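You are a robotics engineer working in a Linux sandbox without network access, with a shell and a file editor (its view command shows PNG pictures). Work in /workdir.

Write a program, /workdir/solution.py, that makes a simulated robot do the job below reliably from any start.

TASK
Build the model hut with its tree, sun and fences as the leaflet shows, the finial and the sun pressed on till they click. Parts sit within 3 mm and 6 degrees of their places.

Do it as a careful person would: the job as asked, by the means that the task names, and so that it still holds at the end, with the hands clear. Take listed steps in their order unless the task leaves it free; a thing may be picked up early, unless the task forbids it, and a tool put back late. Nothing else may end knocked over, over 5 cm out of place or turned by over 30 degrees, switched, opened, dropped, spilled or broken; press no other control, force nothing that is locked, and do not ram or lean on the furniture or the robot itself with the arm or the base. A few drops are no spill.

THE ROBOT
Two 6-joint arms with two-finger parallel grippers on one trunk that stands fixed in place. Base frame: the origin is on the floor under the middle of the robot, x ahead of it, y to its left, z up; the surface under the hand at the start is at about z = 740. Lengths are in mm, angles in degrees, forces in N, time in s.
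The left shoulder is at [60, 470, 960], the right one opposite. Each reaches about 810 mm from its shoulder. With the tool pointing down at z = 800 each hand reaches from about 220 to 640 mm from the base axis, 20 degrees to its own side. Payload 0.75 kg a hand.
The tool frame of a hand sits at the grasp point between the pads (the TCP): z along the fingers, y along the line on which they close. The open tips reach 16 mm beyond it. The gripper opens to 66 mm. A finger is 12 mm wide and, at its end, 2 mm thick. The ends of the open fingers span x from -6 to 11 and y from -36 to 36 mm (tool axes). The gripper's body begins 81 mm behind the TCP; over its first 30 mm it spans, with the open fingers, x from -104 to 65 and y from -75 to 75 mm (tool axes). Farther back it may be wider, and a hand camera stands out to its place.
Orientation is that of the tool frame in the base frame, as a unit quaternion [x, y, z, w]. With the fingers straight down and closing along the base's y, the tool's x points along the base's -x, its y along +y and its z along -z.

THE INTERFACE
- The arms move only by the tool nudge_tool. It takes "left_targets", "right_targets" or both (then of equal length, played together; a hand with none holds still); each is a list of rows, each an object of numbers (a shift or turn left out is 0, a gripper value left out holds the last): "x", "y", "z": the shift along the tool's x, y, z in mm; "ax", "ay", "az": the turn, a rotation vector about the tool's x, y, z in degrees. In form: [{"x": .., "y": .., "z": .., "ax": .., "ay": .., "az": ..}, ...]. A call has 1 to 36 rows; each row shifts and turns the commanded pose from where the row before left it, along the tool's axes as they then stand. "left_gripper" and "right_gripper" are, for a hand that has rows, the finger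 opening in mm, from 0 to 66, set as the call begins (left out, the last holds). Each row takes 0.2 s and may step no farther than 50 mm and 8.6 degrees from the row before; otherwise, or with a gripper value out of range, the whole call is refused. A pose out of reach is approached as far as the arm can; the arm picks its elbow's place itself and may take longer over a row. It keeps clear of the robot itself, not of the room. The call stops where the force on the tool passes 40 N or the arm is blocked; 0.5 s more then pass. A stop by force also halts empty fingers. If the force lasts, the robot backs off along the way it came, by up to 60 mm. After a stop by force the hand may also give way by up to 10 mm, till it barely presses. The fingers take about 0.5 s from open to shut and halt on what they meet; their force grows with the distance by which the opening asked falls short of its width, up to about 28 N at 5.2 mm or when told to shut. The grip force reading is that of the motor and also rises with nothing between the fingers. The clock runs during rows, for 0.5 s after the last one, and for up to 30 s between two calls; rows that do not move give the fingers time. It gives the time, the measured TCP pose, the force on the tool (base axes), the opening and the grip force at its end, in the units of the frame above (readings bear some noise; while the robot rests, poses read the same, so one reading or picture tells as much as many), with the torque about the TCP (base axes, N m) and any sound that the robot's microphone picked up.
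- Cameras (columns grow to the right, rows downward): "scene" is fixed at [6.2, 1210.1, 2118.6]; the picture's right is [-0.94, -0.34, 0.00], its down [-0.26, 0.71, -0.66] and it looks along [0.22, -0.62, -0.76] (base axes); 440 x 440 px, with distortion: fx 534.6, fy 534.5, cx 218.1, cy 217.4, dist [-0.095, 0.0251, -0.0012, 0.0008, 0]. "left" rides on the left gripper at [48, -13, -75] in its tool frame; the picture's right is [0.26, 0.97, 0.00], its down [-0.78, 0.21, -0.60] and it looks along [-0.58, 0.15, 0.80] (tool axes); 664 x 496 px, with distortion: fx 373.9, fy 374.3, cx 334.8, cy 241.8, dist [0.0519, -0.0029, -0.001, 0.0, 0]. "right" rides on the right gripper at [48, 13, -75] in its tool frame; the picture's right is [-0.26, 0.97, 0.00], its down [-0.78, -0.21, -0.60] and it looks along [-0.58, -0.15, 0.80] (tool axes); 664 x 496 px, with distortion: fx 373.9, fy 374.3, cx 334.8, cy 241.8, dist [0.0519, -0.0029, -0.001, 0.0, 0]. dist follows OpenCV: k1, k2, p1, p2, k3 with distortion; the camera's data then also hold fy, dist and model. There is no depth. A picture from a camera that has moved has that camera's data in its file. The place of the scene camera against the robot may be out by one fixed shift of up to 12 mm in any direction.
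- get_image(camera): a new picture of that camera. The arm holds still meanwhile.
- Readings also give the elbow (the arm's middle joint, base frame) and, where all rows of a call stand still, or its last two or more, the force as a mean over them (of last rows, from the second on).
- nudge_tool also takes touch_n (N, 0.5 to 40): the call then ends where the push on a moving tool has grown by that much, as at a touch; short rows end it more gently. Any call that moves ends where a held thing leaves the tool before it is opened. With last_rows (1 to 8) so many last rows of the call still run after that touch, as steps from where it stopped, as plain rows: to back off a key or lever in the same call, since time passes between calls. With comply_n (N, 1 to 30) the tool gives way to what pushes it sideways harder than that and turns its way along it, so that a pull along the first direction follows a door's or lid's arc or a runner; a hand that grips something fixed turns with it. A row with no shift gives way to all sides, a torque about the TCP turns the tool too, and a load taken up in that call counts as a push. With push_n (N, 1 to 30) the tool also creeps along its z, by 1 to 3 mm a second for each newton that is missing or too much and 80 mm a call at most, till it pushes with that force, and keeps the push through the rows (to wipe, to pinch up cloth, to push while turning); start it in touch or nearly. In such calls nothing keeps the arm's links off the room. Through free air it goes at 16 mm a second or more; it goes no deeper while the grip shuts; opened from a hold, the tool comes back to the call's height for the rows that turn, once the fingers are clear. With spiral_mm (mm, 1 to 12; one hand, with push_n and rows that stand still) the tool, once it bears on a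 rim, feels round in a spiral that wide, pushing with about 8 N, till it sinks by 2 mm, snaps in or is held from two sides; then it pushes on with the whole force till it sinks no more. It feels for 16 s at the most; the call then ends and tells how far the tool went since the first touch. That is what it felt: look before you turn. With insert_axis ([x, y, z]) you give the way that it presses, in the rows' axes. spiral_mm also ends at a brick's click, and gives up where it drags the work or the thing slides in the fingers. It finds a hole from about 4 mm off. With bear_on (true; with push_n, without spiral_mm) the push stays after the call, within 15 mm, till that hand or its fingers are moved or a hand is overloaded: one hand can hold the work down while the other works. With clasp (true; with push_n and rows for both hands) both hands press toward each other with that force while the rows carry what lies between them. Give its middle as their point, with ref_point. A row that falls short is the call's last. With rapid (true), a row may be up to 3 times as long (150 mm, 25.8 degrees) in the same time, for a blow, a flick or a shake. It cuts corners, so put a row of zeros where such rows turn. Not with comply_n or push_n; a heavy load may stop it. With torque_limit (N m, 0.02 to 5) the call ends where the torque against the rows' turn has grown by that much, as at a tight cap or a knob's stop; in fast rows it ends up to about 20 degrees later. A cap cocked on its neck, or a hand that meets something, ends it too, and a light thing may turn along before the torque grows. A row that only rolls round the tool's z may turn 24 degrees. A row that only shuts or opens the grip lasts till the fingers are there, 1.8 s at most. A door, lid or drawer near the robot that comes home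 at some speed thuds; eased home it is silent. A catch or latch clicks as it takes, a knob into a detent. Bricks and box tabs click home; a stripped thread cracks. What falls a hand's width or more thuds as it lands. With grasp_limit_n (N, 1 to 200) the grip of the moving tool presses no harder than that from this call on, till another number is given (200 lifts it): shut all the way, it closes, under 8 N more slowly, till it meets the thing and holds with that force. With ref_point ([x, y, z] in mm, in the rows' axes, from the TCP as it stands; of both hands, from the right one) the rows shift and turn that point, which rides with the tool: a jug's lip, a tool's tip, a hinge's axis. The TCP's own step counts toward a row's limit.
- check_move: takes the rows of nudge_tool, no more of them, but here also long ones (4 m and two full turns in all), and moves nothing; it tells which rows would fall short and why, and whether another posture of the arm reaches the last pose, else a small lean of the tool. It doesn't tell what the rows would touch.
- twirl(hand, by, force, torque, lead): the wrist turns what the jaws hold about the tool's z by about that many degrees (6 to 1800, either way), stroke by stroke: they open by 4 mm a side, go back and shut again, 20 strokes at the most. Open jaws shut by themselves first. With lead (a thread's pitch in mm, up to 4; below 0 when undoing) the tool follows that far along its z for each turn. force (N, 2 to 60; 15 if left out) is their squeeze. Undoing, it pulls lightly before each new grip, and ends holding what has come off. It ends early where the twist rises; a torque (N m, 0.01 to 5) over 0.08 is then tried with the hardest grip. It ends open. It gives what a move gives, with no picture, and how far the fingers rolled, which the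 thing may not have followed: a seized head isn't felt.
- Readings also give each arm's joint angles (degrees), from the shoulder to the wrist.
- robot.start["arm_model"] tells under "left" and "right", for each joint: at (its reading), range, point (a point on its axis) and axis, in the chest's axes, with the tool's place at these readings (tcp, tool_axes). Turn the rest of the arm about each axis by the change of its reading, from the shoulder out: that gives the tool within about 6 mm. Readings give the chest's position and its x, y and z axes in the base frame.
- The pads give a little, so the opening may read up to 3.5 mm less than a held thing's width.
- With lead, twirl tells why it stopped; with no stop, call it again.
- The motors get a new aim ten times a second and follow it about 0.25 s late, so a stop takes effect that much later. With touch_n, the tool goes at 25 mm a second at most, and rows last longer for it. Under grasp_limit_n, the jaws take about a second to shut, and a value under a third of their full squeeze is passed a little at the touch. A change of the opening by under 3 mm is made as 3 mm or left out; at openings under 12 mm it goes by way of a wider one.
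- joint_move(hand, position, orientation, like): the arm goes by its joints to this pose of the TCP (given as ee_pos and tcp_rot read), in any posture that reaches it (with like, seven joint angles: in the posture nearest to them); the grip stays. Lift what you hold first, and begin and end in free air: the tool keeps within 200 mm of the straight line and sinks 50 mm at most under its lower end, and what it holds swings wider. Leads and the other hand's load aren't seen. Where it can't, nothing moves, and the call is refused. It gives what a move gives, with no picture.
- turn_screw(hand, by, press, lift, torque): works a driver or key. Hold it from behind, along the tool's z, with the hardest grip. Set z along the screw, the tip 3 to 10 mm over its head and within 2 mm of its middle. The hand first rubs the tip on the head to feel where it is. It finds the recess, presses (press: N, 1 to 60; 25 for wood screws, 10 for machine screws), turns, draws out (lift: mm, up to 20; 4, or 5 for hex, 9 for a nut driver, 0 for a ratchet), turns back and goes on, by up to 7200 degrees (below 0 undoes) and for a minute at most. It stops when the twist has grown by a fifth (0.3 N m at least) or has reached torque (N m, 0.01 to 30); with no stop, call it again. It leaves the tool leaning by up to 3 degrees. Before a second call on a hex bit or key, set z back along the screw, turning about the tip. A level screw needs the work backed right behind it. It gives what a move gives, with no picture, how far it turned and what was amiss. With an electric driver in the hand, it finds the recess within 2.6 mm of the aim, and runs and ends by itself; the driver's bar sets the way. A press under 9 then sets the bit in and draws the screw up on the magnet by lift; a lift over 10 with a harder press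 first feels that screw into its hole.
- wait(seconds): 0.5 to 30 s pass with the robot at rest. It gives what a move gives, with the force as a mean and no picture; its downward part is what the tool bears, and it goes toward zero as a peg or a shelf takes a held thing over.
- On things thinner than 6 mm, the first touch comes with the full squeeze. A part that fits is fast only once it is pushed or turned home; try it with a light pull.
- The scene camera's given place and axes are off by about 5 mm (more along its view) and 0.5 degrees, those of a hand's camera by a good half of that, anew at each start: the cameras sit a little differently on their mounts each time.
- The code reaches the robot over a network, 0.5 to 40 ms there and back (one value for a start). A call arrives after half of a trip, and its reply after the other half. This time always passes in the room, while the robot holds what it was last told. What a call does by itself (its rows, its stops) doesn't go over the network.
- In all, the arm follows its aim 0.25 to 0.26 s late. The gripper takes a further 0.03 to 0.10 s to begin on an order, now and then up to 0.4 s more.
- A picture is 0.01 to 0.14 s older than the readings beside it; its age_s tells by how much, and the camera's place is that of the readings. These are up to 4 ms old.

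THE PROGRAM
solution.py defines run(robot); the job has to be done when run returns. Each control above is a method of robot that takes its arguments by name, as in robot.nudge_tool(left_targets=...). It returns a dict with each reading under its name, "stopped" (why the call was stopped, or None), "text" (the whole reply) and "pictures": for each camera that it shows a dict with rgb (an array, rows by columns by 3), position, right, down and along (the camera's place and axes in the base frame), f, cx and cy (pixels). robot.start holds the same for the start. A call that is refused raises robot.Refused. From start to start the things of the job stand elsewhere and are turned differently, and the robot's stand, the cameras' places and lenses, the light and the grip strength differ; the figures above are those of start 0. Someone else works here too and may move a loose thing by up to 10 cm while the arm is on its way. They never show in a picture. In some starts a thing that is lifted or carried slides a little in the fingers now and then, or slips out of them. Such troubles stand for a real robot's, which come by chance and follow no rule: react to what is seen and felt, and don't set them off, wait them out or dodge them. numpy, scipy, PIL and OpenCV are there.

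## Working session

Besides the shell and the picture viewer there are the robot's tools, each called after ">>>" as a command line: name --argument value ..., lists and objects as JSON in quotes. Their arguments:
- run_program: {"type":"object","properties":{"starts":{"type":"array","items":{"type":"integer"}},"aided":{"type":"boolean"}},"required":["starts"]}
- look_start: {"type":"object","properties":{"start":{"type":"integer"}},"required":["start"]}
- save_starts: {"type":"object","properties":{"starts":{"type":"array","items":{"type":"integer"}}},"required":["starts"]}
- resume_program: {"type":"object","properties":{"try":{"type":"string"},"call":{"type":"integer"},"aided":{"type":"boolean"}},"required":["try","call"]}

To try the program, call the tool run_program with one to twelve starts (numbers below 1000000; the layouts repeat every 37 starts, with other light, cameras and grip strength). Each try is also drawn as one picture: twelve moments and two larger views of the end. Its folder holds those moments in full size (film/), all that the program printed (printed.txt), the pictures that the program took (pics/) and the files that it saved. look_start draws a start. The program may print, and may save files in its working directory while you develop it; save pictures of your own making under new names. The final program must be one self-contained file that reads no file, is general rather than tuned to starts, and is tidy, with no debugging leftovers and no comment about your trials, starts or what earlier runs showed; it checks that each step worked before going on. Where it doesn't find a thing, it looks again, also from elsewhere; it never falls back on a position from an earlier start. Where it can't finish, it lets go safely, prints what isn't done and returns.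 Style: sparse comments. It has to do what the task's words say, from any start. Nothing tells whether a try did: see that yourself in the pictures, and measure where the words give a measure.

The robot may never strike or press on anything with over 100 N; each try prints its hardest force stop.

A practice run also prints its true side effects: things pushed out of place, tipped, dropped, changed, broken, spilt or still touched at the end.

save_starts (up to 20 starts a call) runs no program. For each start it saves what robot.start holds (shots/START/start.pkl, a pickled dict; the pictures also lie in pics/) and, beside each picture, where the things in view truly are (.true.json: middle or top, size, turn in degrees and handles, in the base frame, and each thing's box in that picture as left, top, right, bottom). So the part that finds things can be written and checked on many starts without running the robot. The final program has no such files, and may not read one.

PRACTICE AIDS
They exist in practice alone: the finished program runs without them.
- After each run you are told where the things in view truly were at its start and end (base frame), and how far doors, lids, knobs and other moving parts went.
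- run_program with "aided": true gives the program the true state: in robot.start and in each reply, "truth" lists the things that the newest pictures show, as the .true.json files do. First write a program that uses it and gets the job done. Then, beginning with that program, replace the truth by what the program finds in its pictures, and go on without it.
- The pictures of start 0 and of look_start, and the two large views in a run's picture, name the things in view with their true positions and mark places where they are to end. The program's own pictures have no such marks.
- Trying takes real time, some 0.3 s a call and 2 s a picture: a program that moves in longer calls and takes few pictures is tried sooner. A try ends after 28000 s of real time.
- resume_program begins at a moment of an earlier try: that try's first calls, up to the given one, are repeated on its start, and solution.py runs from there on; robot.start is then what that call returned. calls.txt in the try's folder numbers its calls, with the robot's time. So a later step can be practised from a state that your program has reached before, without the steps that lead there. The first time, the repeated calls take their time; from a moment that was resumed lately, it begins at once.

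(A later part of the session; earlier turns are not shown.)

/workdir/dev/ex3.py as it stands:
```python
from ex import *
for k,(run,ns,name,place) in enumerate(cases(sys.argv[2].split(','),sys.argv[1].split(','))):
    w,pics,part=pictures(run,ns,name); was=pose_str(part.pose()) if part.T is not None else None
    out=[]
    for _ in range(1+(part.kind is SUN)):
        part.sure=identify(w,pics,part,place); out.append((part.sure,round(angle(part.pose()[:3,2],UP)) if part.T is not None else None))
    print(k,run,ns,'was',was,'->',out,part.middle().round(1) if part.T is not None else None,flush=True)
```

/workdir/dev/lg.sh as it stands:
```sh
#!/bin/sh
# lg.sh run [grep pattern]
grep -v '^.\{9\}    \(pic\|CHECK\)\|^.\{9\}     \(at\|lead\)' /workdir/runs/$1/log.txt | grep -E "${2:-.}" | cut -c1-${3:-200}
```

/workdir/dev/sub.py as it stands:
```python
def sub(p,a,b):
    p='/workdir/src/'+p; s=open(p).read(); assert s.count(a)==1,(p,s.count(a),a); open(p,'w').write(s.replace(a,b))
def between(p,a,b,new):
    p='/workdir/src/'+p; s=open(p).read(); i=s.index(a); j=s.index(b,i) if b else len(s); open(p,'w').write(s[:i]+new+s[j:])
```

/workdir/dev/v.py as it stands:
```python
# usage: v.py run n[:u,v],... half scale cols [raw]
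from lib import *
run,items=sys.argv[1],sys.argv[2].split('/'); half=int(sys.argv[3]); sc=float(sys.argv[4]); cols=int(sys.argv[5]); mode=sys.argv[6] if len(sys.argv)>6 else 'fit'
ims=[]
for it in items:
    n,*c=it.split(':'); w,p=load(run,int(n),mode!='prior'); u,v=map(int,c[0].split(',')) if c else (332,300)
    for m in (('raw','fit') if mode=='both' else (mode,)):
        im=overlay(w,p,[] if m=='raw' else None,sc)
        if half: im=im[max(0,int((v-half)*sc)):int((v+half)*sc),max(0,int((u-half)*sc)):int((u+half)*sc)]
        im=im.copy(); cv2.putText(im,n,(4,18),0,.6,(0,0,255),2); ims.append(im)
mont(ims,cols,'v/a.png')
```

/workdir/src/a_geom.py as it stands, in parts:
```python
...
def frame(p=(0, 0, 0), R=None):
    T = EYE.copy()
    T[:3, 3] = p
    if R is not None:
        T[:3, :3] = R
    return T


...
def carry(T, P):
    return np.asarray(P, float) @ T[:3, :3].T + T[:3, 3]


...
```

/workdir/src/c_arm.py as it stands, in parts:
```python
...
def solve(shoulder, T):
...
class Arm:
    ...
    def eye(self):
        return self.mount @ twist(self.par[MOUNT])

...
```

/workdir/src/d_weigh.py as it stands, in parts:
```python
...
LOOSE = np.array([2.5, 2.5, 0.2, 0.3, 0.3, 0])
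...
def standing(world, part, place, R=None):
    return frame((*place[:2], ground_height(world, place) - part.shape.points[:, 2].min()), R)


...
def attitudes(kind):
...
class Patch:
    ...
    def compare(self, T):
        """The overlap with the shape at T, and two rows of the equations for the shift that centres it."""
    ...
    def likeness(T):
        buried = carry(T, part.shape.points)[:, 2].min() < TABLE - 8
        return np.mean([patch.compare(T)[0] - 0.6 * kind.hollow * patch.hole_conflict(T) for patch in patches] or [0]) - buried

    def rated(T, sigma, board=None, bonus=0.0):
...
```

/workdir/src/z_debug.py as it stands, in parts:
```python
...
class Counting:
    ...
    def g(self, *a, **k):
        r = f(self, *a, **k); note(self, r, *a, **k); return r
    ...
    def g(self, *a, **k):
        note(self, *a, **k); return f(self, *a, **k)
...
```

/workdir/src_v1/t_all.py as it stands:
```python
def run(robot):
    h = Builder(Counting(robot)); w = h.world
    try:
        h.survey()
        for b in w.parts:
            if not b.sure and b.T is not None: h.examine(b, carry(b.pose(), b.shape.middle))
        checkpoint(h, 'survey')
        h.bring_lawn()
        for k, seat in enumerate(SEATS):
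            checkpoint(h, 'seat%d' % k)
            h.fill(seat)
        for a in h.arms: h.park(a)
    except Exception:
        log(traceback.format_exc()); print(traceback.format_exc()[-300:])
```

View /workdir/v/a.png

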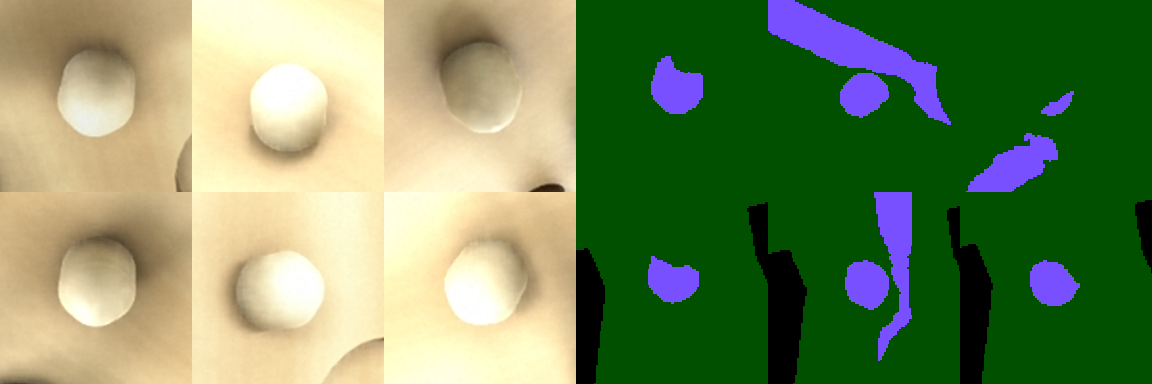

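```bash
cd /workdir; cat > dev/e31.py <<'E'
from sub import *
between('d_weigh.py','    for R in attitudes(kind) if len(patches) > 1 else ():','    if not fits:','''    middle = place
    for R in attitudes(kind) if len(patches) > 1 else ():
        T = frame(middle - R @ part.shape.middle, R)
        for _ in range(2 if guesses else 4):
            rows = np.vstack([patch.compare(T)[1] for patch in patches])
            T[:3, 3] += np.linalg.solve(rows[:, :3].T @ rows[:, :3] + 0.01 * np.eye(3), rows[:, :3].T @ rows[:, 3])
        middle = middle if guesses else carry(T, part.shape.middle)
        guesses.append((likeness(T), T))
    guesses.sort(key=lambda g: -g[0])
    fits += [rated(T, (3, 3, 3, 7, 7, 7 * bool(kind.turns))) for score, T in guesses[:12 if kind.turns else 4] if score > 0.35]
    if not kind.turns and all(fit[1] < 0.75 for fit in fits):
        fits += [rated(standing(world, part, place + (x, y, 0)), 0.3 * LOOSE) for x in range(-6, 7, 3) for y in range(-6, 7, 3)]
''')
E
cd dev; PYTHONPATH=. python e31.py && cd .. && time python dev/ex3.py finial 026_start18 && dev/b.sh t_all.py && time python dev/dry.py 2>&1 | tail -5
```

```text
0 026_start18 [151, 152, 153] was [ 433.4 -275.2  758. ] yaw -97.1 tilt 0.0 -> [(np.True_, 0)] [ 466.6 -237.8  771.8]
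1 026_start18 [154, 155, 156] was [ 433.4 -275.1  758. ] yaw -97.1 tilt 0.0 -> [(np.False_, 0)] [ 433.4 -275.1  771.5]
2 026_start18 [157, 158, 159] was [ 433.4 -275.1  758. ] yaw -97.1 tilt 0.0 -> [(np.False_, 0)] [ 433.4 -275.1  771.5]
3 026_start18 [160, 161] was [ 433.4 -275.1  758. ] yaw -97.1 tilt 0.0 -> [(np.False_, 0)] [ 433.4 -275.1  771.5]
4 026_start18 [162, 163, 164] was [ 433.5 -275.1  758. ] yaw -97.1 tilt 0.0 -> [(np.False_, 0)] [ 433.5 -275.1  771.5]
5 026_start18 [176, 177, 178] was [ 466.1 -237.2  758.1] yaw -77.9 tilt 0.0 -> [(np.True_, 0)] [ 466.1 -237.3  771.6]
built
real	0m52.027s
user	1m25.015s
sys	0m0.172s

real	0m0.924s
user	0m1.128s
sys	0m0.080s
```

>>> run_program --starts '[10,16,18,19,20,21]'

```text
start 10: the program ran to its end; ended at 1604 s after 795 calls; force stops 1, the hardest at 40 N; side effects: none; picture: runs/029_start10/film.png
truly, at the start (base frame, mm): model lawn middle [490.0, 72.0, 753.0], turned -89.0 degrees; grooved corner post middle [355.0, 503.0, 789.0], turned -95.0 degrees; grooved corner post middle [351.0, 447.0, 789.0], turned -95.0 degrees; grooved corner post middle [346.0, 391.0, 789.0], turned -95.0 degrees; grooved corner post middle [342.0, 335.0, 789.0], turned -95.0 degrees; door wall middle [490.0, 463.0, 783.0], turned -95.0 degrees; window wall middle [482.0, 354.0, 783.0], turned -95.0 degrees; plain wall middle [565.0, 457.0, 783.0], turned -95.0 degrees; plain wall middle [556.0, 348.0, 783.0], turned -95.0 degrees; picket fence middle [419.0, 469.0, 770.0], turned -95.0 degrees; picket fence middle [410.0, 359.0, 770.0], turned -95.0 degrees; large roof tier middle [537.0, -177.0, 772.0], turned -91.0 degrees; medium roof tier middle [383.0, -167.0, 776.0], turned -91.0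 degrees; small roof tier middle [363.0, -295.0, 775.0], turned -91.0 degrees; tree trunk middle [453.0, -322.0, 801.0], turned -91.0 degrees; large tree crown middle [511.0, -311.0, 769.0], turned -91.0 degrees
truly, at the end (base frame, mm): model lawn middle [357.0, 64.0, 753.0], turned -89.0 degrees; grooved corner post middle [333.0, 43.0, 795.0], turned 1.0 degrees; grooved corner post middle [333.0, 128.0, 795.0], turned -89.0 degrees; grooved corner post middle [417.0, 129.0, 795.0], turned -179.0 degrees; door wall middle [333.0, 86.0, 801.0], turned -89.0 degrees; plain wall middle [375.0, 128.0, 801.0], turned 1.0 degrees; picket fence middle [277.0, 141.0, 778.0], turned 91.0 degrees; picket fence middle [278.0, 28.0, 778.0], turned -89.0 degrees; large roof tier middle [375.0, 86.0, 850.0], turned -89.0 degrees; medium roof tier middle [375.0, 86.0, 875.0], turned -119.0 degrees; small roof tier middle [375.0, 85.0, 897.0], turned -164.0 degrees; tree trunk middle [399.0, -44.0, 809.0], turned -58.0 degrees; large tree crown middle [399.0, -44.0, 839.0], turned -59.0 degrees; small tree crown middle [399.0, -44.0, 863.0], turned -12.0 degrees; sun pole middle [428.0, 193.0, 829.0], turned -132.0 degrees; roof finial middle [375.0, 85.0, 912.0], turned 46.0 degrees
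The model is built.

start 16: the program ran to its end; ended at 1474 s after 743 calls; force stops 0; side effects: none; picture: runs/029_start16/film.png
truly, at the start (base frame, mm): model lawn middle [463.0, -2.0, 753.0], turned 162.0 degrees; grooved corner post middle [340.0, 428.0, 789.0], turned -87.0 degrees; grooved corner post middle [343.0, 372.0, 789.0], turned -87.0 degrees; grooved corner post middle [346.0, 316.0, 789.0], turned -87.0 degrees; grooved corner post middle [349.0, 260.0, 789.0], turned -87.0 degrees; window wall middle [485.0, 297.0, 783.0], turned -87.0 degrees; plain wall middle [554.0, 411.0, 783.0], turned -87.0 degrees; plain wall middle [560.0, 301.0, 783.0], turned -87.0 degrees; picket fence middle [407.0, 402.0, 770.0], turned -87.0 degrees; picket fence middle [414.0, 293.0, 770.0], turned -87.0 degrees; large roof tier middle [534.0, -249.0, 772.0], turned -90.0 degrees; medium roof tier middle [380.0, -241.0, 776.0], turned -90.0 degrees; small roof tier middle [356.0, -400.0, 775.0], turned 168.0 degrees; tree trunk middle [452.0, -395.0, 801.0], turned -90.0 degrees; large tree crown middle [510.0, -383.0, 769.0], turned -90.0 degrees; small tree crown middle [655.0, -405.0, 753.0], turned 20.0 degrees
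truly, at the end (base frame, mm): model lawn middle [418.0, 85.0, 753.0], turned 170.0 degrees; grooved corner post middle [403.0, 112.0, 795.0], turned -100.0 degrees; grooved corner post middle [388.0, 29.0, 795.0], turned -10.0 degrees; grooved corner post middle [472.0, 15.0, 795.0], turned 80.0 degrees; plain wall middle [430.0, 22.0, 801.0], turned 171.0 degrees; picket fence middle [508.0, 151.0, 778.0], turned -10.0 degrees; picket fence middle [398.0, 170.0, 778.0], turned -10.0 degrees; large roof tier middle [436.0, 63.0, 850.0], turned -99.0 degrees; medium roof tier middle [436.0, 63.0, 875.0], turned -147.0 degrees; small roof tier middle [437.0, 63.0, 897.0], turned 99.0 degrees; tree trunk middle [305.0, 64.0, 809.0], turned -70.0 degrees; large tree crown middle [306.0, 64.0, 839.0], turned -55.0 degrees; small tree crown middle [305.0, 64.0, 863.0], turned 71.0 degrees; sun pole middle [532.0, -7.0, 829.0], turned -155.0 degrees; roof finial middle [437.0, 63.0, 912.0], turned 49.0 degrees; wooden sun middle [532.0, -7.0, 909.0], turned -105.0 degrees
Looking again: the lawn is not where it was.
The model is built.

start 18: the program ran to its end; ended at 1816 s after 929 calls; force stops 0; side effects: none; picture: runs/029_start18/film.png
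truly, at the start (base frame, mm): model lawn middle [448.0, 74.0, 753.0], turned -167.0 degrees; grooved corner post middle [339.0, 477.0, 789.0], turned -83.0 degrees; grooved corner post middle [345.0, 422.0, 789.0], turned -83.0 degrees; grooved corner post middle [352.0, 366.0, 789.0], turned -83.0 degrees; grooved corner post middle [358.0, 310.0, 789.0], turned -83.0 degrees; door wall middle [479.0, 464.0, 783.0], turned -83.0 degrees; window wall middle [492.0, 355.0, 783.0], turned -83.0 degrees; plain wall middle [554.0, 473.0, 783.0], turned -83.0 degrees; plain wall middle [567.0, 364.0, 783.0], turned -83.0 degrees; picket fence middle [408.0, 456.0, 770.0], turned -83.0 degrees; picket fence middle [420.0, 347.0, 770.0], turned -83.0 degrees; large roof tier middle [530.0, -184.0, 772.0], turned -97.0 degrees; medium roof tier middle [378.0, -159.0, 776.0], turned -97.0 degrees; small roof tier middle [328.0, -326.0, 775.0], turned -94.0 degrees; tree trunk middle [432.0, -320.0, 801.0], turned -97.0 degrees; large tree crown middle [491.0, -315.0, 769.0], turned -97.0 degrees
truly, at the end (base frame, mm): model lawn middle [418.0, 132.0, 753.0], turned -166.0 degrees; grooved corner post middle [392.0, 151.0, 795.0], turned -76.0 degrees; grooved corner post middle [413.0, 69.0, 795.0], turned 14.0 degrees; grooved corner post middle [495.0, 90.0, 795.0], turned 104.0 degrees; window wall middle [403.0, 108.0, 802.0], turned 14.0 degrees; plain wall middle [454.0, 80.0, 801.0], turned -166.0 degrees; picket fence middle [475.0, 229.0, 778.0], turned 14.0 degrees; picket fence middle [366.0, 202.0, 778.0], turned -166.0 degrees; large roof tier middle [444.0, 120.0, 852.0], turned -2.0 degrees; medium roof tier middle [445.0, 120.0, 877.0], turned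 44.0 degrees; small roof tier middle [445.0, 120.0, 899.0], turned 37.0 degrees; tree trunk middle [322.0, 68.0, 809.0], turned -44.0 degrees; large tree crown middle [323.0, 68.0, 839.0], turned -60.0 degrees; small tree crown middle [323.0, 68.0, 863.0], turned 111.0 degrees; sun pole middle [559.0, 93.0, 829.0], turned 151.0 degrees; roof finial middle [445.0, 120.0, 913.0], turned 59.0 degrees
Looking again: the large roof does not sit right.
Looking again: the large roof does not sit right.
Not done: a medium roof sits askew; a finial sits askew.

start 19: the program ran to its end; ended at 1495 s after 780 calls; force stops 0; side effects: none; picture: runs/029_start19/film.png
truly, at the start (base frame, mm): model lawn middle [465.0, -17.0, 753.0], turned -6.0 degrees; grooved corner post middle [357.0, 470.0, 789.0], turned -92.0 degrees; grooved corner post middle [355.0, 414.0, 789.0], turned -92.0 degrees; grooved corner post middle [353.0, 358.0, 789.0], turned -92.0 degrees; grooved corner post middle [351.0, 302.0, 789.0], turned -92.0 degrees; door wall middle [493.0, 436.0, 783.0], turned -92.0 degrees; window wall middle [490.0, 326.0, 783.0], turned -92.0 degrees; plain wall middle [568.0, 434.0, 783.0], turned -92.0 degrees; plain wall middle [565.0, 324.0, 783.0], turned -92.0 degrees; picket fence middle [422.0, 439.0, 770.0], turned -92.0 degrees; picket fence middle [418.0, 329.0, 770.0], turned -92.0 degrees; large roof tier middle [534.0, -249.0, 772.0], turned -90.0 degrees; medium roof tier middle [380.0, -241.0, 776.0], turned -90.0 degrees; small roof tier middle [339.0, -433.0, 772.0], turned -6.0 degrees; tree trunk middle [452.0, -395.0, 801.0], turned -90.0 degrees; large tree crown middle [510.0, -383.0, 769.0], turned -90.0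 degrees
truly, at the end (base frame, mm): model lawn middle [424.0, 45.0, 753.0], turned 2.0 degrees; grooved corner post middle [444.0, 22.0, 795.0], turned 93.0 degrees; grooved corner post middle [360.0, 19.0, 795.0], turned 2.0 degrees; door wall middle [402.0, 20.0, 801.0], turned 2.0 degrees; picket fence middle [348.0, -38.0, 778.0], turned 2.0 degrees; picket fence middle [460.0, -33.0, 778.0], turned 2.0 degrees; large roof tier middle [400.0, 63.0, 850.0], turned -59.0 degrees; medium roof tier middle [400.0, 62.0, 875.0], turned -118.0 degrees; small roof tier middle [401.0, 62.0, 897.0], turned 144.0 degrees; tree trunk middle [530.0, 89.0, 809.0], turned -57.0 degrees; large tree crown middle [530.0, 88.0, 839.0], turned -59.0 degrees; small tree crown middle [531.0, 88.0, 863.0], turned 122.0 degrees; sun pole middle [293.0, 113.0, 829.0], turned -133.0 degrees; roof finial middle [401.0, 62.0, 912.0], turned 72.0 degrees; wooden sun middle [293.0, 113.0, 909.0], turned -54.0 degrees; hut wall board middle [462.0, 382.0, 749.0], turned -92.0 degrees
The model is built.

start 20: the program ran to its end; ended at 1716 s after 863 calls; force stops 0; side effects: none; picture: runs/029_start20/film.png
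truly, at the start (base frame, mm): model lawn middle [489.0, 28.0, 753.0], turned -93.0 degrees; grooved corner post middle [347.0, 443.0, 789.0], turned -88.0 degrees; grooved corner post middle [349.0, 387.0, 789.0], turned -88.0 degrees; grooved corner post middle [351.0, 331.0, 789.0], turned -88.0 degrees; grooved corner post middle [353.0, 275.0, 789.0], turned -88.0 degrees; door wall middle [486.0, 419.0, 783.0], turned -88.0 degrees; window wall middle [490.0, 309.0, 783.0], turned -88.0 degrees; plain wall middle [560.0, 422.0, 783.0], turned -88.0 degrees; plain wall middle [565.0, 312.0, 783.0], turned -88.0 degrees; picket fence middle [414.0, 416.0, 770.0], turned -88.0 degrees; picket fence middle [418.0, 306.0, 770.0], turned -88.0 degrees; large roof tier middle [551.0, -263.0, 772.0], turned -97.0 degrees; medium roof tier middle [399.0, -236.0, 776.0], turned -97.0 degrees; small roof tier middle [330.0, -394.0, 775.0], turned -93.0 degrees; tree trunk middle [452.0, -398.0, 801.0], turned -97.0 degrees; large tree crown middle [511.0, -393.0, 769.0], turned -97.0 degrees
truly, at the end (base frame, mm): model lawn middle [450.0, 51.0, 753.0], turned -105.0 degrees; grooved corner post middle [421.0, 37.0, 795.0], turned -15.0 degrees; grooved corner post middle [442.0, 119.0, 795.0], turned -105.0 degrees; door wall middle [432.0, 78.0, 801.0], turned -105.0 degrees; picket fence middle [392.0, 146.0, 778.0], turned -105.0 degrees; picket fence middle [363.0, 38.0, 778.0], turned -105.0 degrees; large roof tier middle [473.0, 66.0, 850.0], turned -32.0 degrees; medium roof tier middle [472.0, 67.0, 875.0], turned 29.0 degrees; small roof tier middle [473.0, 67.0, 897.0], turned 26.0 degrees; sun pole middle [552.0, 156.0, 829.0], turned -132.0 degrees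; roof finial middle [473.0, 67.0, 912.0], turned 59.0 degrees; wooden sun middle [552.0, 156.0, 909.0], turned 59.0 degrees; hut wall board middle [457.0, 363.0, 749.0], turned -88.0 degrees; hut roof board middle [471.0, -300.0, 749.0], turned -97.0 degrees
Looking again: no room for the hand.
The model is built.

start 21: the program ran to its end; ended at 2142 s after 1066 calls; force stops 0; side effects: none; picture: runs/029_start21/film.png
truly, at the start (base frame, mm): model lawn middle [458.0, 103.0, 753.0], turned 10.0 degrees; grooved corner post middle [344.0, 494.0, 789.0], turned -91.0 degrees; grooved corner post middle [342.0, 438.0, 789.0], turned -91.0 degrees; grooved corner post middle [341.0, 382.0, 789.0], turned -91.0 degrees; grooved corner post middle [340.0, 326.0, 789.0], turned -91.0 degrees; door wall middle [481.0, 462.0, 783.0], turned -91.0 degrees; window wall middle [478.0, 352.0, 783.0], turned -91.0 degrees; plain wall middle [556.0, 460.0, 783.0], turned -91.0 degrees; plain wall middle [553.0, 350.0, 783.0], turned -91.0 degrees; picket fence middle [409.0, 464.0, 770.0], turned -91.0 degrees; picket fence middle [406.0, 354.0, 770.0], turned -91.0 degrees; large roof tier middle [543.0, -136.0, 772.0], turned -91.0 degrees; medium roof tier middle [389.0, -126.0, 776.0], turned -91.0 degrees; small roof tier middle [347.0, -299.0, 775.0], turned -162.0 degrees; tree trunk middle [459.0, -281.0, 801.0], turned -91.0 degrees; large tree crown middle [517.0, -270.0, 769.0], turned -91.0 degrees
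truly, at the end (base frame, mm): model lawn middle [420.0, 56.0, 753.0], turned 5.0 degrees; grooved corner post middle [442.0, 34.0, 795.0], turned 95.0 degrees; grooved corner post middle [358.0, 26.0, 795.0], turned 5.0 degrees; grooved corner post middle [434.0, 118.0, 795.0], turned -175.0 degrees; grooved corner post middle [350.0, 110.0, 795.0], turned -85.0 degrees; door wall middle [399.0, 30.0, 801.0], turned 6.0 degrees; plain wall middle [354.0, 68.0, 801.0], turned -85.0 degrees; plain wall middle [391.0, 114.0, 801.0], turned -174.0 degrees; picket fence middle [349.0, -31.0, 778.0], turned 5.0 degrees; picket fence middle [461.0, -20.0, 778.0], turned 5.0 degrees; large roof tier middle [395.0, 71.0, 850.0], turned -71.0 degrees; medium roof tier middle [395.0, 71.0, 875.0], turned 164.0 degrees; small roof tier middle [396.0, 71.0, 897.0], turned 131.0 degrees; tree trunk middle [524.0, 106.0, 809.0], turned -52.0 degrees; large tree crown middle [524.0, 105.0, 839.0], turned -105.0 degrees; small tree crown middle [523.0, 105.0, 863.0], turned -7.0 degrees
Looking again: the medium roof slipped out of the fingers.
Looking again: the large crown slipped out of the fingers.
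Looking again: no free way for the left arm.
Looking again: no free way for the left arm.
The model is built.
```

```bash
cd /workdir; for s in 10 16 18 19 20 21; do echo "== $s"; dev/lg.sh 029_start$s 'TROUBLE|REPLY|SLIDE|slid |False|weak|LOCK|INSPECT|PUT|SHOVE|shoved|MEASURE' 190 | grep -v "held thing left"; done
```

```text
== 10
  37  135 SLIDE [492.6  78.4 766. ] yaw -89 tilt 0.0 to [362.6  68.4 766. ] yaw -89 tilt 0.0
  60  168  slid [360.   68.4 766. ] yaw -89 tilt 0.0
 334  596 MEASURE large roof [ 1.87 -0.99] pic 78
 340  604  SHOVE left [0.54 1.36 0.33]
 344  608  shoved [-0.06  0.13 -0.34]
 350  617 MEASURE large roof [ 0.32 -0.21] pic 81
 457  803 LOCK True
 563 1150     lower False [3.56 6.13 5.15] [-15.0, -8.1, 34.9]
 564 1151 REPLY stopped in row 3 (right hand): the force on the tool passed its limit at 40 N (the readings are from after the stop); the commanded pose is now the measured one ["right joint
 704 1707 LOCK True
 758 1856  ENTER fen False [ 1. -1.] [ 2.5 12. ] [ 3.02  1.42  9.95  0.45 -0.51 -0.01]
 776 1912 MEASURE finial [ 0.19 -0.03] [0.32 0.09] [ 0.71 -0.22] [0.51 0.08] pic 174
 781 1926 MEASURE small crown [-0.03  0.46] [-0.21  0.58] [0.13 0.44] pic 176
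 786 1939 MEASURE sun [-0.47  0.25] [-0.48  0.27] pic 178
 790 1950 MEASURE fence [0.16 0.15] pic 180
 794 1960 MEASURE fence [-0.12  0.22] pic 182
 794 1960 INSPECT pos:0.20 pos:0.16 pos:0.16 pos:0.14 pw:0.23 pw:0.32 dw:0.34 ww:0.38 lr:0.24 mr:0.31 sr:0.40 fin:0.38 pol:0.37 tru:0.16 lc:0.27 sc:0.18 sun:0.41 fen:0.18 fen:0.08
== 16
  43  145 SLIDE [456.5  -1.6 766. ] yaw 162 tilt 0.0 to [406.5  88.4 766. ] yaw -175 tilt 0.0
  45  154 TROUBLE the lawn is not where it was | slide_lawn < bring_lawn pic 21
  68  203 SLIDE [440.2  57.7 766. ] yaw 161 tilt 0.0 to [410.2  87.7 766. ] yaw 176 tilt 0.0
  90  233  slid [411.8  85.2 766. ] yaw 170 tilt 0.0
 406  748 MEASURE small roof [-0.16  1.03] [0.2  1.48] [0.2 1.5] pic 105
 463  930 LOCK True
 468  949 MEASURE finial [1.52 1.61] [1.91 1.93] [1.88 2.31] [2.16 2.41] pic 117
 474  965  SHOVE left [2.25 2.22 0.34]
 478  978  shoved [-0.01  0.48 -0.58]
 484 1000 MEASURE finial [0.95 1.34] [0.73 0.71] [0.43 0.93] [1.08 1.32] pic 120
 490 1017  SHOVE left [1.24 1.1  0.3 ]
 496 1034  shoved [-0.48 -0.46 -0.24]
 502 1055 MEASURE finial [0.91 0.98] [0.37 0.15] [-0.58 -0.18] [0.05 0.18] pic 123
 669 1586 LOCK True
 724 1769 MEASURE finial [0.9  0.92] [0.45 0.04] [-0.58 -0.27] [0.05 0.13] pic 174
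 728 1782 MEASURE small crown [-0.07  0.07] [-0.18 -0.03] [ 0.01 -0.29] pic 176
 733 1796 MEASURE sun [-0.43  0.2 ] [-0.33 -0.04] pic 178
 738 1810 MEASURE fence [-0.13 -0.25] pic 180
 742 1820 MEASURE fence [-0.16 -0.04] pic 182
 742 1820 INSPECT pos:0.15 pos:0.12 pos:0.11 pos:0.17 pw:0.27 pw:0.17 dw:0.19 ww:0.39 lr:0.56 mr:0.34 sr:0.47 fin:0.38 pol:0.25 tru:0.12 lc:0.11 sc:0.21 sun:0.40 fen:0.13 fen:0.08
== 18
  44  150 SLIDE [444.6  70.7 766. ] yaw -168 tilt 0.0 to [414.6 130.7 766. ] yaw -168 tilt 0.0
  67  184  slid [414.4 129.5 766. ] yaw -166 tilt 0.0
 283  497  ENTER ww False [1. 1.] [3.5 0. ] [ 1.57 -1.15 66.47 -0.07 -0.74 -0.24]
 351  610 TROUBLE the large roof does not sit right | mate < fill pic 81
 410  706 TROUBLE the large roof does not sit right | mate < fill pic 98
 471  942 MEASURE large roof [-1.   -1.56] pic 126
 479  959  SHOVE left [-2.06 -1.82  0.48]
 483  968  shoved [ 0.77 -0.22 -0.38]
 489  984 MEASURE large roof [-0.87 -0.72] pic 129
 527 1110 MEASURE medium roof [3.23 1.42] [2.78 1.36] pic 137
 533 1125  SHOVE left [2.98 2.16 0.86]
 540 1142  shoved [ 0.05 -0.22 -0.07]
 546 1155 MEASURE medium roof [-0.45 -0.95] [-0.93 -0.38] pic 140
 579 1248 MEASURE small roof [ 0.01 -0.7 ] [-0.41 -0.24] [-0.85 -0.19] pic 148
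 629 1398 LOCK True
 634 1413 MEASURE finial [-0.97 -1.69] [-1.21 -1.23] [-1.79 -1.15] [-2.43 -1.51] pic 160
 640 1428  SHOVE left [-1.97 -1.63  0.74]
 644 1437  shoved [-1.52  1.08  0.15]
 650 1453 MEASURE finial [-0.73 -0.5 ] [-0.51 -0.23] [-0.63  0.39] [-1.83  0.21] pic 163
 658 1471  SHOVE left [-1.82 -0.65  0.07]
 662 1482  shoved [-0.5   1.11 -0.72]
 668 1496 MEASURE finial [-0.54  0.15] [-0.57  0.62] [-0.33  0.54] [-1.6   0.96] pic 166
 675 1509  SHOVE left [-1.48 -0.07 -0.61]
 679 1519  shoved [ 1.21  1.16 -0.87]
 685 1543 MEASURE finial [-0.44  0.26] [-0.52  0.4 ] [0.21 0.22] [-1.21  0.68] pic 169
 860 2026 LOCK True
 912 2155 MEASURE finial [-0.81  0.34] [-0.88  0.59] [-0.01  0.29] [-1.48  0.74] pic 220
 916 2166 MEASURE small crown [0.09 0.23] [-0.16  0.2 ] [-0.14  0.09] pic 222
 920 2176 MEASURE sun [-0.37  0.29] [-0.11  0.26] pic 224
 924 2185 MEASURE fence [-0.29  0.2 ] pic 226
 928 2193 MEASURE fence [-0.39  0.12] pic 228
 928 2193 INSPECT pos:0.30 pos:0.16 pos:0.15 pos:0.10 pw:0.13 pw:0.17 dw:0.38 ww:0.92 lr:0.86 mr:1.12 sr:0.71 fin:1.01 pol:0.33 tru:0.16 lc:0.12 sc:0.26 sun:0.34 fen:0.16 fen:0.15
== 19
  45  147 SLIDE [463.8 -14.6 766. ] yaw -5 tilt 0.0 to [423.8  45.4 766. ] yaw 2 tilt 0.0
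  65  175  slid [422.4  47.4 766. ] yaw 2 tilt 0.0
 110  246  ENTER pos False [ 1. -1.] [7 7] [-0.02  0.59 11.31 -0.27 -0.17  0.  ]
 444  738 LOCK True
 669 1437 LOCK True
 712 1585  ENTER fen False [-1.  1.] [ 2.5 12. ] [ 2.59  1.52 10.19  0.5  -0.33  0.01]
 762 1750 MEASURE finial [-0.5   0.35] [-0.71 -0.24] [-0.11 -0.25] [-0.29 -0.11] pic 172
 766 1761 MEASURE small crown [0.31 0.12] [ 0.38 -0.1 ] [ 0.62 -0.4 ] pic 174
 770 1771 MEASURE sun [-0.18 -0.01] [-0.25  0.08] pic 176
 775 1788 MEASURE fence [0.06 0.06] pic 178
 779 1797 MEASURE fence [-0.03 -0.19] pic 180
 779 1797 INSPECT pos:0.23 pos:0.09 pos:0.22 pos:0.12 pw:0.15 pw:0.18 dw:0.33 ww:0.32 lr:0.35 mr:0.33 sr:0.32 fin:0.39 pol:0.29 tru:0.16 lc:0.16 sc:0.32 sun:0.46 fen:0.11 fen:0.13
== 20
  41  149 SLIDE [491.1  27.  766. ] yaw -93 tilt 0.0 to [451.1  47.  766. ] yaw -108 tilt 0.0
  61  189  slid [451.6  49.1 766. ] yaw -105 tilt 0.0
 394  785 MEASURE small roof [0.2  1.21] [0.59 0.92] [1.2  1.03] pic 92
 440  966 LOCK True
 445  993 MEASURE finial [0.98 0.99] [1.53 0.63] [2.04 0.77] [1.85 0.66] pic 104
 452 1020  SHOVE left [-0.74  2.61 -0.37]
 455 1030  shoved [ 0.34  0.12 -0.28]
 461 1051 MEASURE finial [0.73 0.56] [0.61 0.  ] [ 0.76 -0.09] [ 0.72 -0.32] pic 107
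 553 1376 TROUBLE no room for the hand | entries < mate < fill pic 127
 579 1478 PUT AWAY small crown
 596 1541 MEASURE finial [0.79 0.38] [ 0.7  -0.25] [ 0.88 -0.22] [ 0.85 -0.48] pic 144
 742 2020 LOCK True
 747 2036 MEASURE sun [-4.2  0.4] [-8.99  0.51] pic 183
 755 2051  SHOVE left [-3.1  -9.18  0.93]
 758 2060  shoved [ 0.74 -0.18  0.23]
 764 2072 MEASURE sun [-0.45 -0.01] [-0.43 -0.18] pic 186
 808 2176  ENTER fen False [ 1. -1.] [ 2.5 12. ] [ 1.53  2.96 10.51  0.47 -0.45  0.39]
 828 2226 MEASURE finial [1.47 1.25] [1.83 0.55] [1.6  0.56] [1.51 0.22] pic 202
 834 2239  SHOVE left [-0.67  2.13  0.11]
 838 2250  shoved [ 0.51 -0.76 -0.99]
 844 2266 MEASURE finial [0.74 0.59] [0.46 0.16] [0.05 0.04] [0.1 0.2] pic 205
 849 2282 MEASURE small crown [-0.14  0.25] [-0.22  0.26] [-0.32  0.25] pic 207
 854 2296 MEASURE sun [-0.43 -0.03] [-0.32 -0.13] pic 209
 858 2308 MEASURE fence [ 0.17 -0.22] pic 211
 862 2320 MEASURE fence [0.36 0.  ] pic 213
 862 2320 INSPECT pos:0.09 pos:0.30 pos:0.09 pos:0.09 pw:0.14 pw:0.27 dw:0.24 ww:0.23 lr:0.52 mr:0.54 sr:0.28 fin:0.33 pol:0.32 tru:0.11 lc:0.12 sc:0.22 sun:0.47 fen:0.10 fen:0.12
== 21
  43  141 SLIDE [450.8 106.2 766. ] yaw 10 tilt 0.0 to [410.8  56.2 766. ] yaw 3 tilt 0.0
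  64  169  slid [412.4  58.5 766. ] yaw 6 tilt 0.0
 340  595 TROUBLE the medium roof slipped out of the fingers | checked < reaches < travel < mate < fill pic 81
 404  715 MEASURE medium roof [0.72 1.8 ] [0.55 2.11] pic 103
 410  727  SHOVE left [-0.47 -2.57 -0.23]
 416  736  shoved [0.31 0.38 0.11]
 422  747 MEASURE medium roof [-0.22  0.47] [-0.22 -0.03] pic 106
 497  980 LOCK True
 502  998 MEASURE finial [-1.41  1.06] [-1.45  0.37] [-1.33  0.45] [-2.04  0.37] pic 124
 508 1016  SHOVE left [ 1.5  -0.76  0.12]
 512 1029  shoved [ 0.72 -0.48 -0.28]
 518 1048 MEASURE finial [-1.06  0.93] [-1.27  0.63] [-0.71  0.22] [-1.52  0.02] pic 127
 621 1385 TROUBLE the large crown slipped out of the fingers | checked < take < fill pic 148
 658 1484 MEASURE finial [-1.14  0.87] [-1.6   0.39] [-0.84  0.16] [-1.59  0.08] pic 165
 662 1498 MEASURE finial [-1.19  0.94] [-1.61  0.47] [-0.87  0.24] [-1.61  0.16] pic 167
 666 1511 MEASURE finial [-1.24  0.86] [-1.64  0.38] [-0.9   0.14] [-1.63  0.06] pic 169
 676 1534 TROUBLE no free way for the left arm | travel < mate < fill pic 171
 703 1650 PUT AWAY large crown
 717 1698 MEASURE finial [-1.09  0.92] [-1.67  0.55] [-0.76  0.21] [-1.46  0.13] pic 188
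 723 1711  SHOVE left [ 1.15 -0.24  0.21]
 726 1719  shoved [0.46 0.23 0.12]
 732 1737 MEASURE finial [-1.13  0.45] [-1.57 -0.25] [-0.08 -0.42] [-1.32 -0.59] pic 191
 736 1749 MEASURE finial [-1.27  0.57] [-1.72 -0.01] [-0.22 -0.23] [-1.43 -0.33] pic 193
 743 1766  SHOVE left [ 1.63  1.34 -1.17]
 748 1779  shoved [-0.1   0.05  0.2 ]
 754 1796 MEASURE finial [-1.64 -0.27] [-1.19 -0.29] [ 0.34 -0.64] [-0.66 -0.46] pic 196
 919 2215 LOCK True
 929 2254 TROUBLE no free way for the left arm | travel < set_down < fill pic 234
 955 2330 PUT AWAY fence
 969 2367 MEASURE finial [-1.52 -0.33] [-0.91 -0.3 ] [ 0.42 -0.49] [-0.55 -0.33] pic 251
 973 2377 MEASURE finial [-1.56 -0.24] [-0.98 -0.19] [ 0.3  -0.38] [-0.52 -0.26] pic 253
1048 2588 MEASURE finial [-1.55 -0.11] [-1.   -0.03] [ 0.3  -0.35] [-0.6  -0.13] pic 271
1052 2599 MEASURE small crown [0.12 0.08] [ 0.54 -0.15] [ 0.1  -0.21] pic 273
1056 2609 MEASURE sun [-0.41  0.11] [-0.33  0.16] pic 275
1061 2621 MEASURE fence [0.43 0.14] pic 277
1065 2630 MEASURE fence [-0.21 -0.09] pic 279
1065 2630 INSPECT pos:0.18 pos:0.14 pos:0.20 pos:0.24 pw:0.25 pw:0.32 dw:0.32 ww:0.23 lr:0.65 mr:0.64 sr:0.33 fin:0.43 pol:0.31 tru:0.04 lc:0.19 sc:0.16 sun:0.49 fen:0.20 fen:0.17
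```

```bash
cd /workdir; awk '$1>=535 && $1<=600' runs/029_start10/log.txt | grep -v '   pic' | cut -c1-220 | head -40; echo; awk '$1>=270 && $1<=352' runs/029_start18/log.txt | grep -v '   pic' | cut -c1-200
```

```text
 535 1068     at [-0.49  0.59 14.06  0.13 -0.09 -0.  ] err [-0.49  0.59  1.15] F [0.7, 2.6, 3.2]
 536 1072     at [-0.53  1.    0.82  0.18 -0.22  0.  ] err [-0.53  1.    0.76] F [1.7, 3.2, 3.6]
 536 1072  ENTER lc True [0.71 0.71] [0 0] [-0.53  1.    0.82  0.18 -0.22  0.  ]
 540 1079 GAUGE large crown 0.91 [ 0.1   0.07 -0.15  0.46 -0.36 -0.  ] misfit 0.10 pic 121
 540 1079    CHECKPOINT seat15 call 540
 540 1082 TAKE small crown right cost 9.6 lean 140 [ 0.  0. 13.] 42 58 58 from [ 676.8 -334.7  766.6] yaw -145 tilt 179.2 to [ 447. -316.  777.] pic 122
 553 1116  held 38.9 [ 2.58  0.73 -3.38  8.34 -1.81 -6.54]
 563 1150     lower False [3.56 6.13 5.15] [-15.0, -8.1, 34.9]
 564 1151 REPLY stopped in row 3 (right hand): the force on the tool passed its limit at 40 N (the readings are from after the stop); the commanded pose is now the measured one ["right joints allow a turn about the tool'
 566 1155  set down
 566 1155 TAKE small crown right cost 4.1 lean 60 [ 0.  0. 13.] 42 58 58 from [ 450.8 -313.7  776.6] yaw 180 tilt 89.3 to [402. -37. 850.] pic 126
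 576 1176  held 40.7 [-0.41  0.04 -0.96 -0.12  7.65 -0.14]
 580 1200  sight 0.96 hold [-14.94   0.03 -10.64] rel [ 0.91 -1.71 33.84  0.22 -0.65 -0.  ] seat [ 0.05 -0.04  0.16] pic 129
 581 1203     at [ 0.46 -1.26 17.64 -0.1  -0.2  -0.  ] err [ 0.46 -1.26 -2.16] F [-1.8, -1.1, 2.9]
 582 1205     at [ 0.86  0.3  18.16 -0.18 -0.08  0.  ] err [ 0.86  0.3  -1.64] F [4.2, 3.2, -5.0]
 583 1206     at [ 0.62  0.65 17.56 -0.    0.07 -0.  ] err [0.62 0.65 0.76] F [-9.8, -5.9, 2.6]
 584 1208     at [-0.44  0.15 16.76  0.25  0.16 -0.  ] err [-0.44  0.15 -0.04] F [2.4, 1.1, 1.4]
 585 1209     at [-0.57 -0.64 15.94 -0.46 -0.22  0.  ] err [-0.57 -0.64 -0.86] F [8.0, 5.1, -2.2]
 586 1210     at [-0.81 -0.23 16.75  0.17  0.05  0.  ] err [-0.81 -0.23 -0.05] F [9.1, 5.3, -3.7]
 587 1212     at [ 0.02 -0.23 16.73  0.04 -0.15 -0.  ] err [ 0.02 -0.23 -0.07] F [0.6, 1.2, -2.7]
 588 1215     at [ 0.42  0.57 12.03  0.11  0.23 -0.  ] err [0.42 0.57 1.23] F [-6.5, -3.2, 1.9]
 589 1219     at [ 0.33  0.25  7.4  -0.24  0.05  0.  ] err [0.33 0.25 0.38] F [-5.6, -4.0, 2.5]
 590 1222     at [-0.42  0.71  1.16  0.13  0.26 -0.  ] err [-0.42  0.71  3.16] F [-8.6, -5.9, 4.6]
 590 1222  ENTER sc True [0.71 0.71] [0 0] [-0.42  0.71  1.16  0.13  0.26 -0.  ]
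 594 1230 GAUGE small crown 0.89 [ 0.25 -0.    0.11  0.01 -0.16 -0.  ] misfit 0.12 pic 131
 594 1230    CHECKPOINT seat16 call 594

 270  474  held 5.0 [ 1.51 -0.02  0.1  -0.31 -0.21 -0.03]
 274  485  sight 0.97 hold [ -3.77   0.08 -66.4 ] rel [-1.23  2.33 97.36  0.7   3.38 -0.15] seat [-0.51  0.05  0.15] pic 71
 275  486     at [-2.28  1.03 78.93  0.22  3.57 -0.07] err [-0.54  1.03  1.7 ] F [0.7, -1.1, 2.9]
 276  487     at [-2.62  0.89 77.83  0.22  3.56  0.  ] err [-0.88  0.89  0.6 ] F [0.3, -1.7, 3.4]
 277  488     at [-2.61  0.86 75.12  0.21  3.56 -0.03] err [-0.87  0.86  0.9 ] F [1.2, -1.0, 2.7]
 278  488     at [-1.21 -0.04 74.   -0.    3.27  0.12] err [ 0.52 -0.04 -0.22] F [-4.5, 5.0, -0.8]
 279  489     at [-2.33 -0.03 75.86 -0.1   3.62  0.16] err [-0.6  -0.03  1.63] F [-7.4, 9.0, -1.4]
 280  490     at [-2.83 -0.52 73.6  -0.08  3.78 -0.03] err [-1.1  -0.52 -0.62] F [1.7, -0.8, 2.5]
 281  490     at [-0.7  -0.25 73.17  0.19  3.39 -0.14] err [ 1.04 -0.25 -1.05] F [4.7, -4.0, 1.5]
 282  495     at [ 1.89 -0.36 67.63  0.22 -0.15 -0.03] err [ 0.59 -0.36  4.63] F [8.3, -8.6, 3.7]
 283  497     at [ 1.57 -1.15 66.47 -0.07 -0.74 -0.24] err [ 1.52 -1.15  3.86] F [2.7, -4.6, 9.5]
 283  497  ENTER ww False [1. 1.] [3.5 0. ] [ 1.57 -1.15 66.47 -0.07 -0.74 -0.24]
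 287  502  sight 0.95 hold [ -9.24  -0.05 -65.8 ] rel [-8.8  -0.31 96.41 -0.14  9.13 -0.05] seat [-0.6   0.23  0.11] pic 73
 288  503     at [-1.72  1.08 76.48 -0.01  3.78 -0.06] err [ 0.01  1.08 -0.74] F [9.3, -10.0, -0.8]
 289  503     at [-1.87  0.89 76.38 -0.02  3.77  0.1 ] err [-0.13  0.89 -0.84] F [7.1, -6.6, -0.2]
 290  504     at [ 0.07 -1.59 74.12 -0.27  3.31 -0.03] err [ 1.8  -1.59 -0.1 ] F [8.3, -8.5, -2.4]
 291  505     at [-0.78 -1.   73.3   0.04  3.24 -0.05] err [ 0.95 -1.   -0.93] F [8.8, -8.9, -1.2]
 292  505     at [-0.26  0.37 76.63  0.15  3.32 -0.08] err [1.48 0.37 2.41] F [-5.2, 4.4, -0.8]
 293  506     at [-2.36 -0.34 73.58  0.04  3.67 -0.11] err [-0.63 -0.34 -0.64] F [2.8, -1.9, 2.9]
 294  507     at [ 0.42  1.48 75.78  0.18  3.07  0.07] err [2.15 1.48 1.56] F [-6.2, 6.0, -0.3]
 295  510     at [ 2.   -0.04 67.87  0.31 -0.26  0.01] err [ 0.7  -0.04  4.87] F [7.3, -8.2, 3.8]
 296  512     at [ 0.55 -1.11 63.64 -0.16 -0.41 -0.06] err [ 0.48 -1.09  0.78] F [0.5, -2.0, 6.7]
 297  513     at [ 4.28  0.04 55.22  0.1  -1.07 -0.08] err [4.1  0.11 5.61] F [1.4, -3.4, 8.3]
 298  515     at [ 6.49 -0.81 48.48  0.44 -1.41 -0.25] err [ 6.24 -0.72  7.31] F [4.3, -5.2, 8.8]
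 299  517     at [ 8.17 -0.34 40.45  0.44 -1.68 -0.24] err [ 7.87 -0.22  6.03] F [0.7, -5.1, 5.9]
 300  519     at [ 7.68 -1.08 33.14  0.27 -1.51 -0.15] err [ 7.3  -0.93  6.76] F [4.5, -9.0, 8.2]
 301  521     at [ 8.93 -0.48 30.45  0.45 -1.8  -0.26] err [ 8.49 -0.31 11.39] F [1.8, -6.1, 12.8]
 302  524     at [ 5.29 -2.52 30.   -0.02 -0.46 -0.39] err [ 3.5  -2.8   0.61] F [-3.9, -1.1, 4.0]
 305  530     at [-0.75 -3.5  19.58 -0.48  0.77 -0.56] err [-2.54 -3.78 -9.31] F [-4.1, 0.8, 2.1]
 308  535     at [ 0.79 -1.38  4.66 -0.03 -0.28 -0.34] err [ 0.22 -1.15  1.39] F [1.4, -3.0, 4.5]
 309  537     at [ 2.16 -0.78  0.63  0.04 -0.65 -0.13] err [ 1.56 -0.54  2.75] F [-4.4, 1.3, 6.0]
 309  537  ENTER ww True [ 1. -1.] [3.5 0. ] [ 2.16 -0.78  0.63  0.04 -0.65 -0.13]
 313  544 GAUGE window wall 0.79 [-0.54 -0.34 -0.36 -0.45  0.54  1.5 ] misfit 0.42 pic 75
 313  544    CHECKPOINT seat8 call 313
 313  544 TAKE large roof right cost 2.9 lean 40 [ 0.   0.  34.5] 37 53 53 from [ 526.5 -187.5  758. ] yaw -7 tilt 0.0 to [440. 117. 836.] pic 76
 324  562  held 35.2 [-1.06 -0.27 -0.39 -0.04 -0.02  0.05]
 328  574  sight 0.84 hold [-23.83  -0.23 -32.98] rel [ 2.14  0.76 28.91  0.66  0.19  0.  ] seat [ 0.46 -0.35  0.23] pic 79
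 329  577     at [-0.94  3.98 10.74  0.27  0.22  0.  ] err [-0.94  3.98 -1.06] F [-1.7, -1.1, 2.0]
 330  577     at [-1.17  1.91 10.8   0.27 -0.15  0.  ] err [-1.17  1.91 -1.  ] F [-9.3, -14.9, -2.4]
 331  578     at [-1.37  1.52 10.8   0.14 -0.08  0.  ] err [-1.37  1.52  2.  ] F [0.0, -0.2, 1.3]
 332  579     at [-0.4  -0.13  8.62 -0.04 -0.02  0.  ] err [-0.4  -0.13 -0.18] F [4.6, 5.7, 0.8]
 333  579     at [-0.01 -0.23  6.44 -0.28 -0.01  0.  ] err [-0.01 -0.23 -2.36] F [12.8, 15.8, -1.7]
 334  580     at [ 0.62 -0.91 11.51  0.02 -0.07 -0.  ] err [ 0.62 -0.91  2.71] F [-2.2, -4.4, -5.3]
 335  581     at [-2.11 -0.04 12.12 -0.08  0.42 -0.  ] err [-2.11 -0.04  3.32] F [4.8, 7.4, -0.2]
 336  583     at [-1.73 -1.19  3.67 -0.73  0.31  0.  ] err [-1.73 -1.19  0.87] F [5.8, 7.8, 7.2]
 337  585     at [-2.22 -2.28  3.31 -0.82  0.68  0.  ] err [-2.22 -2.28  4.64] F [4.5, 5.4, 7.3]
 338  587     at [ 1.96  1.61  2.25 -0.16 -0.38 -0.  ] err [ 2.38  0.17 -0.06] F [3.7, 4.5, 8.6]
 341  592     at [-1.75  0.63  1.97 -0.61  0.68 -0.  ] err [-1.75  0.63  3.97] F [2.2, 2.6, 5.8]
 342  595     at [ 1.92  1.27  1.82 -0.22 -0.41 -0.  ] err [ 2.34 -0.17  0.85] F [-4.6, -6.6, 6.5]
 345  600     at [ 4.32  1.71  1.59  0.3  -0.82 -0.  ] err [4.74 0.27 0.65] F [1.1, 2.9, 14.0]
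 347  603  ENTER lr True [0.71 0.71] [0 0] [ 3.08  1.45  1.72 -0.02 -0.43 -0.  ]
 351  610 GAUGE large roof 0.76 [ 2.9   1.15  1.91  0.09 -1.7  -0.01] misfit 1.09 pic 81
 351  610 TROUBLE the large roof does not sit right | mate < fill pic 81
 351  610    CHECKPOINT trouble1 call 351
 352  611 SURVEY 2 pic 82
```

```bash
cd /workdir; python dev/vs.py 029_start18 74,75,80,81/219,220 7 110 1.5 3 both 2>&1 | tail -3; cat dev/vs.py
```

```text
# vs.py run pics(comma) partindex half scale cols : raw crops round a part (pose from the state after the last picture)
from lib import *
run,groups,idx,half,sc,cols=sys.argv[1],sys.argv[2].split('/'),int(sys.argv[3]),int(sys.argv[4]),float(sys.argv[5]),int(sys.argv[6])
both=len(sys.argv)>7
ims=[]
for g in groups:
    ns=list(map(int,g.split(',')))
    try: T=load(run,ns[-1]+1,False)[0].parts[idx].pose()
    except Exception: T=load(run,ns[-1])[0].parts[idx].pose()
    for n in ns:
        w,p=load(run,n); b=w.parts[idx]
        if len(ns)>1: b.parent,b.T=None,T
        u,v=p.project(b.middle()[None])[0]
        for bodies in ([[],[b]] if both else [[]]):
            im=cv2.copyMakeBorder(overlay(w,p,bodies,sc),600,600,600,600,0); a,c=int(600+(v-half)*sc),int(600+(u-half)*sc)
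            im=im[a:a+int(2*half*sc),c:c+int(2*half*sc)].copy(); cv2.putText(im,str(n),(4,18),0,.6,(0,0,255),2); ims.append(im)
mont(ims,cols,'v/a.png')
```

```bash
cd /workdir; python dev/vs.py 029_start18 74/75/80/81 7 100 1.6 4 both 2>&1 | tail -3
```

```text
>  - Layout of the output array img is incompatible with cv::Mat
>  - Expected Ptr<cv::UMat> for argument 'img'
```

```bash
cd /workdir; python dev/v.py 029_start18 74/75/80/81 332 0.85 2 fit 2>&1 | tail -3
```

```text
(no output)
```

View /workdir/v/a.png

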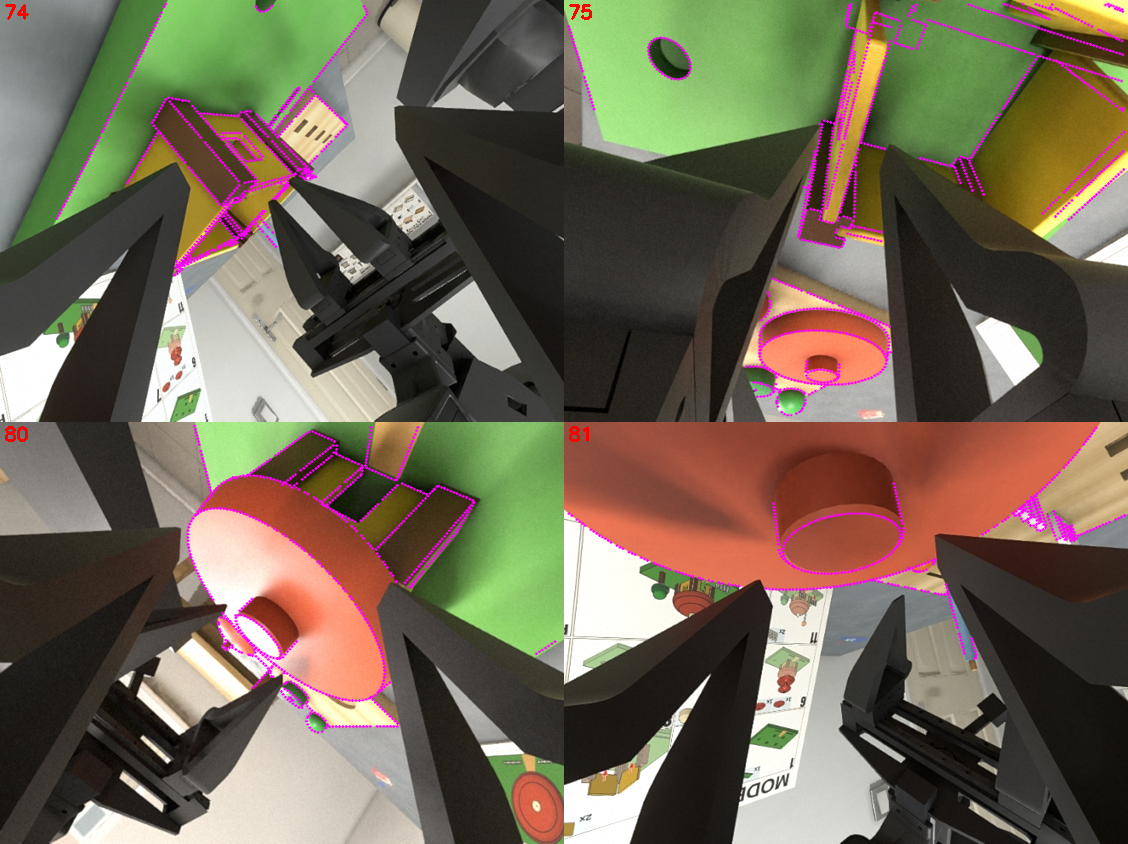

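```bash
cd /workdir; python dev/v.py 029_start18 75:325,245/75:365,50/74:270,150/73 70 2.0 4 both 2>&1 | tail -3
```

```text
(no output)
```

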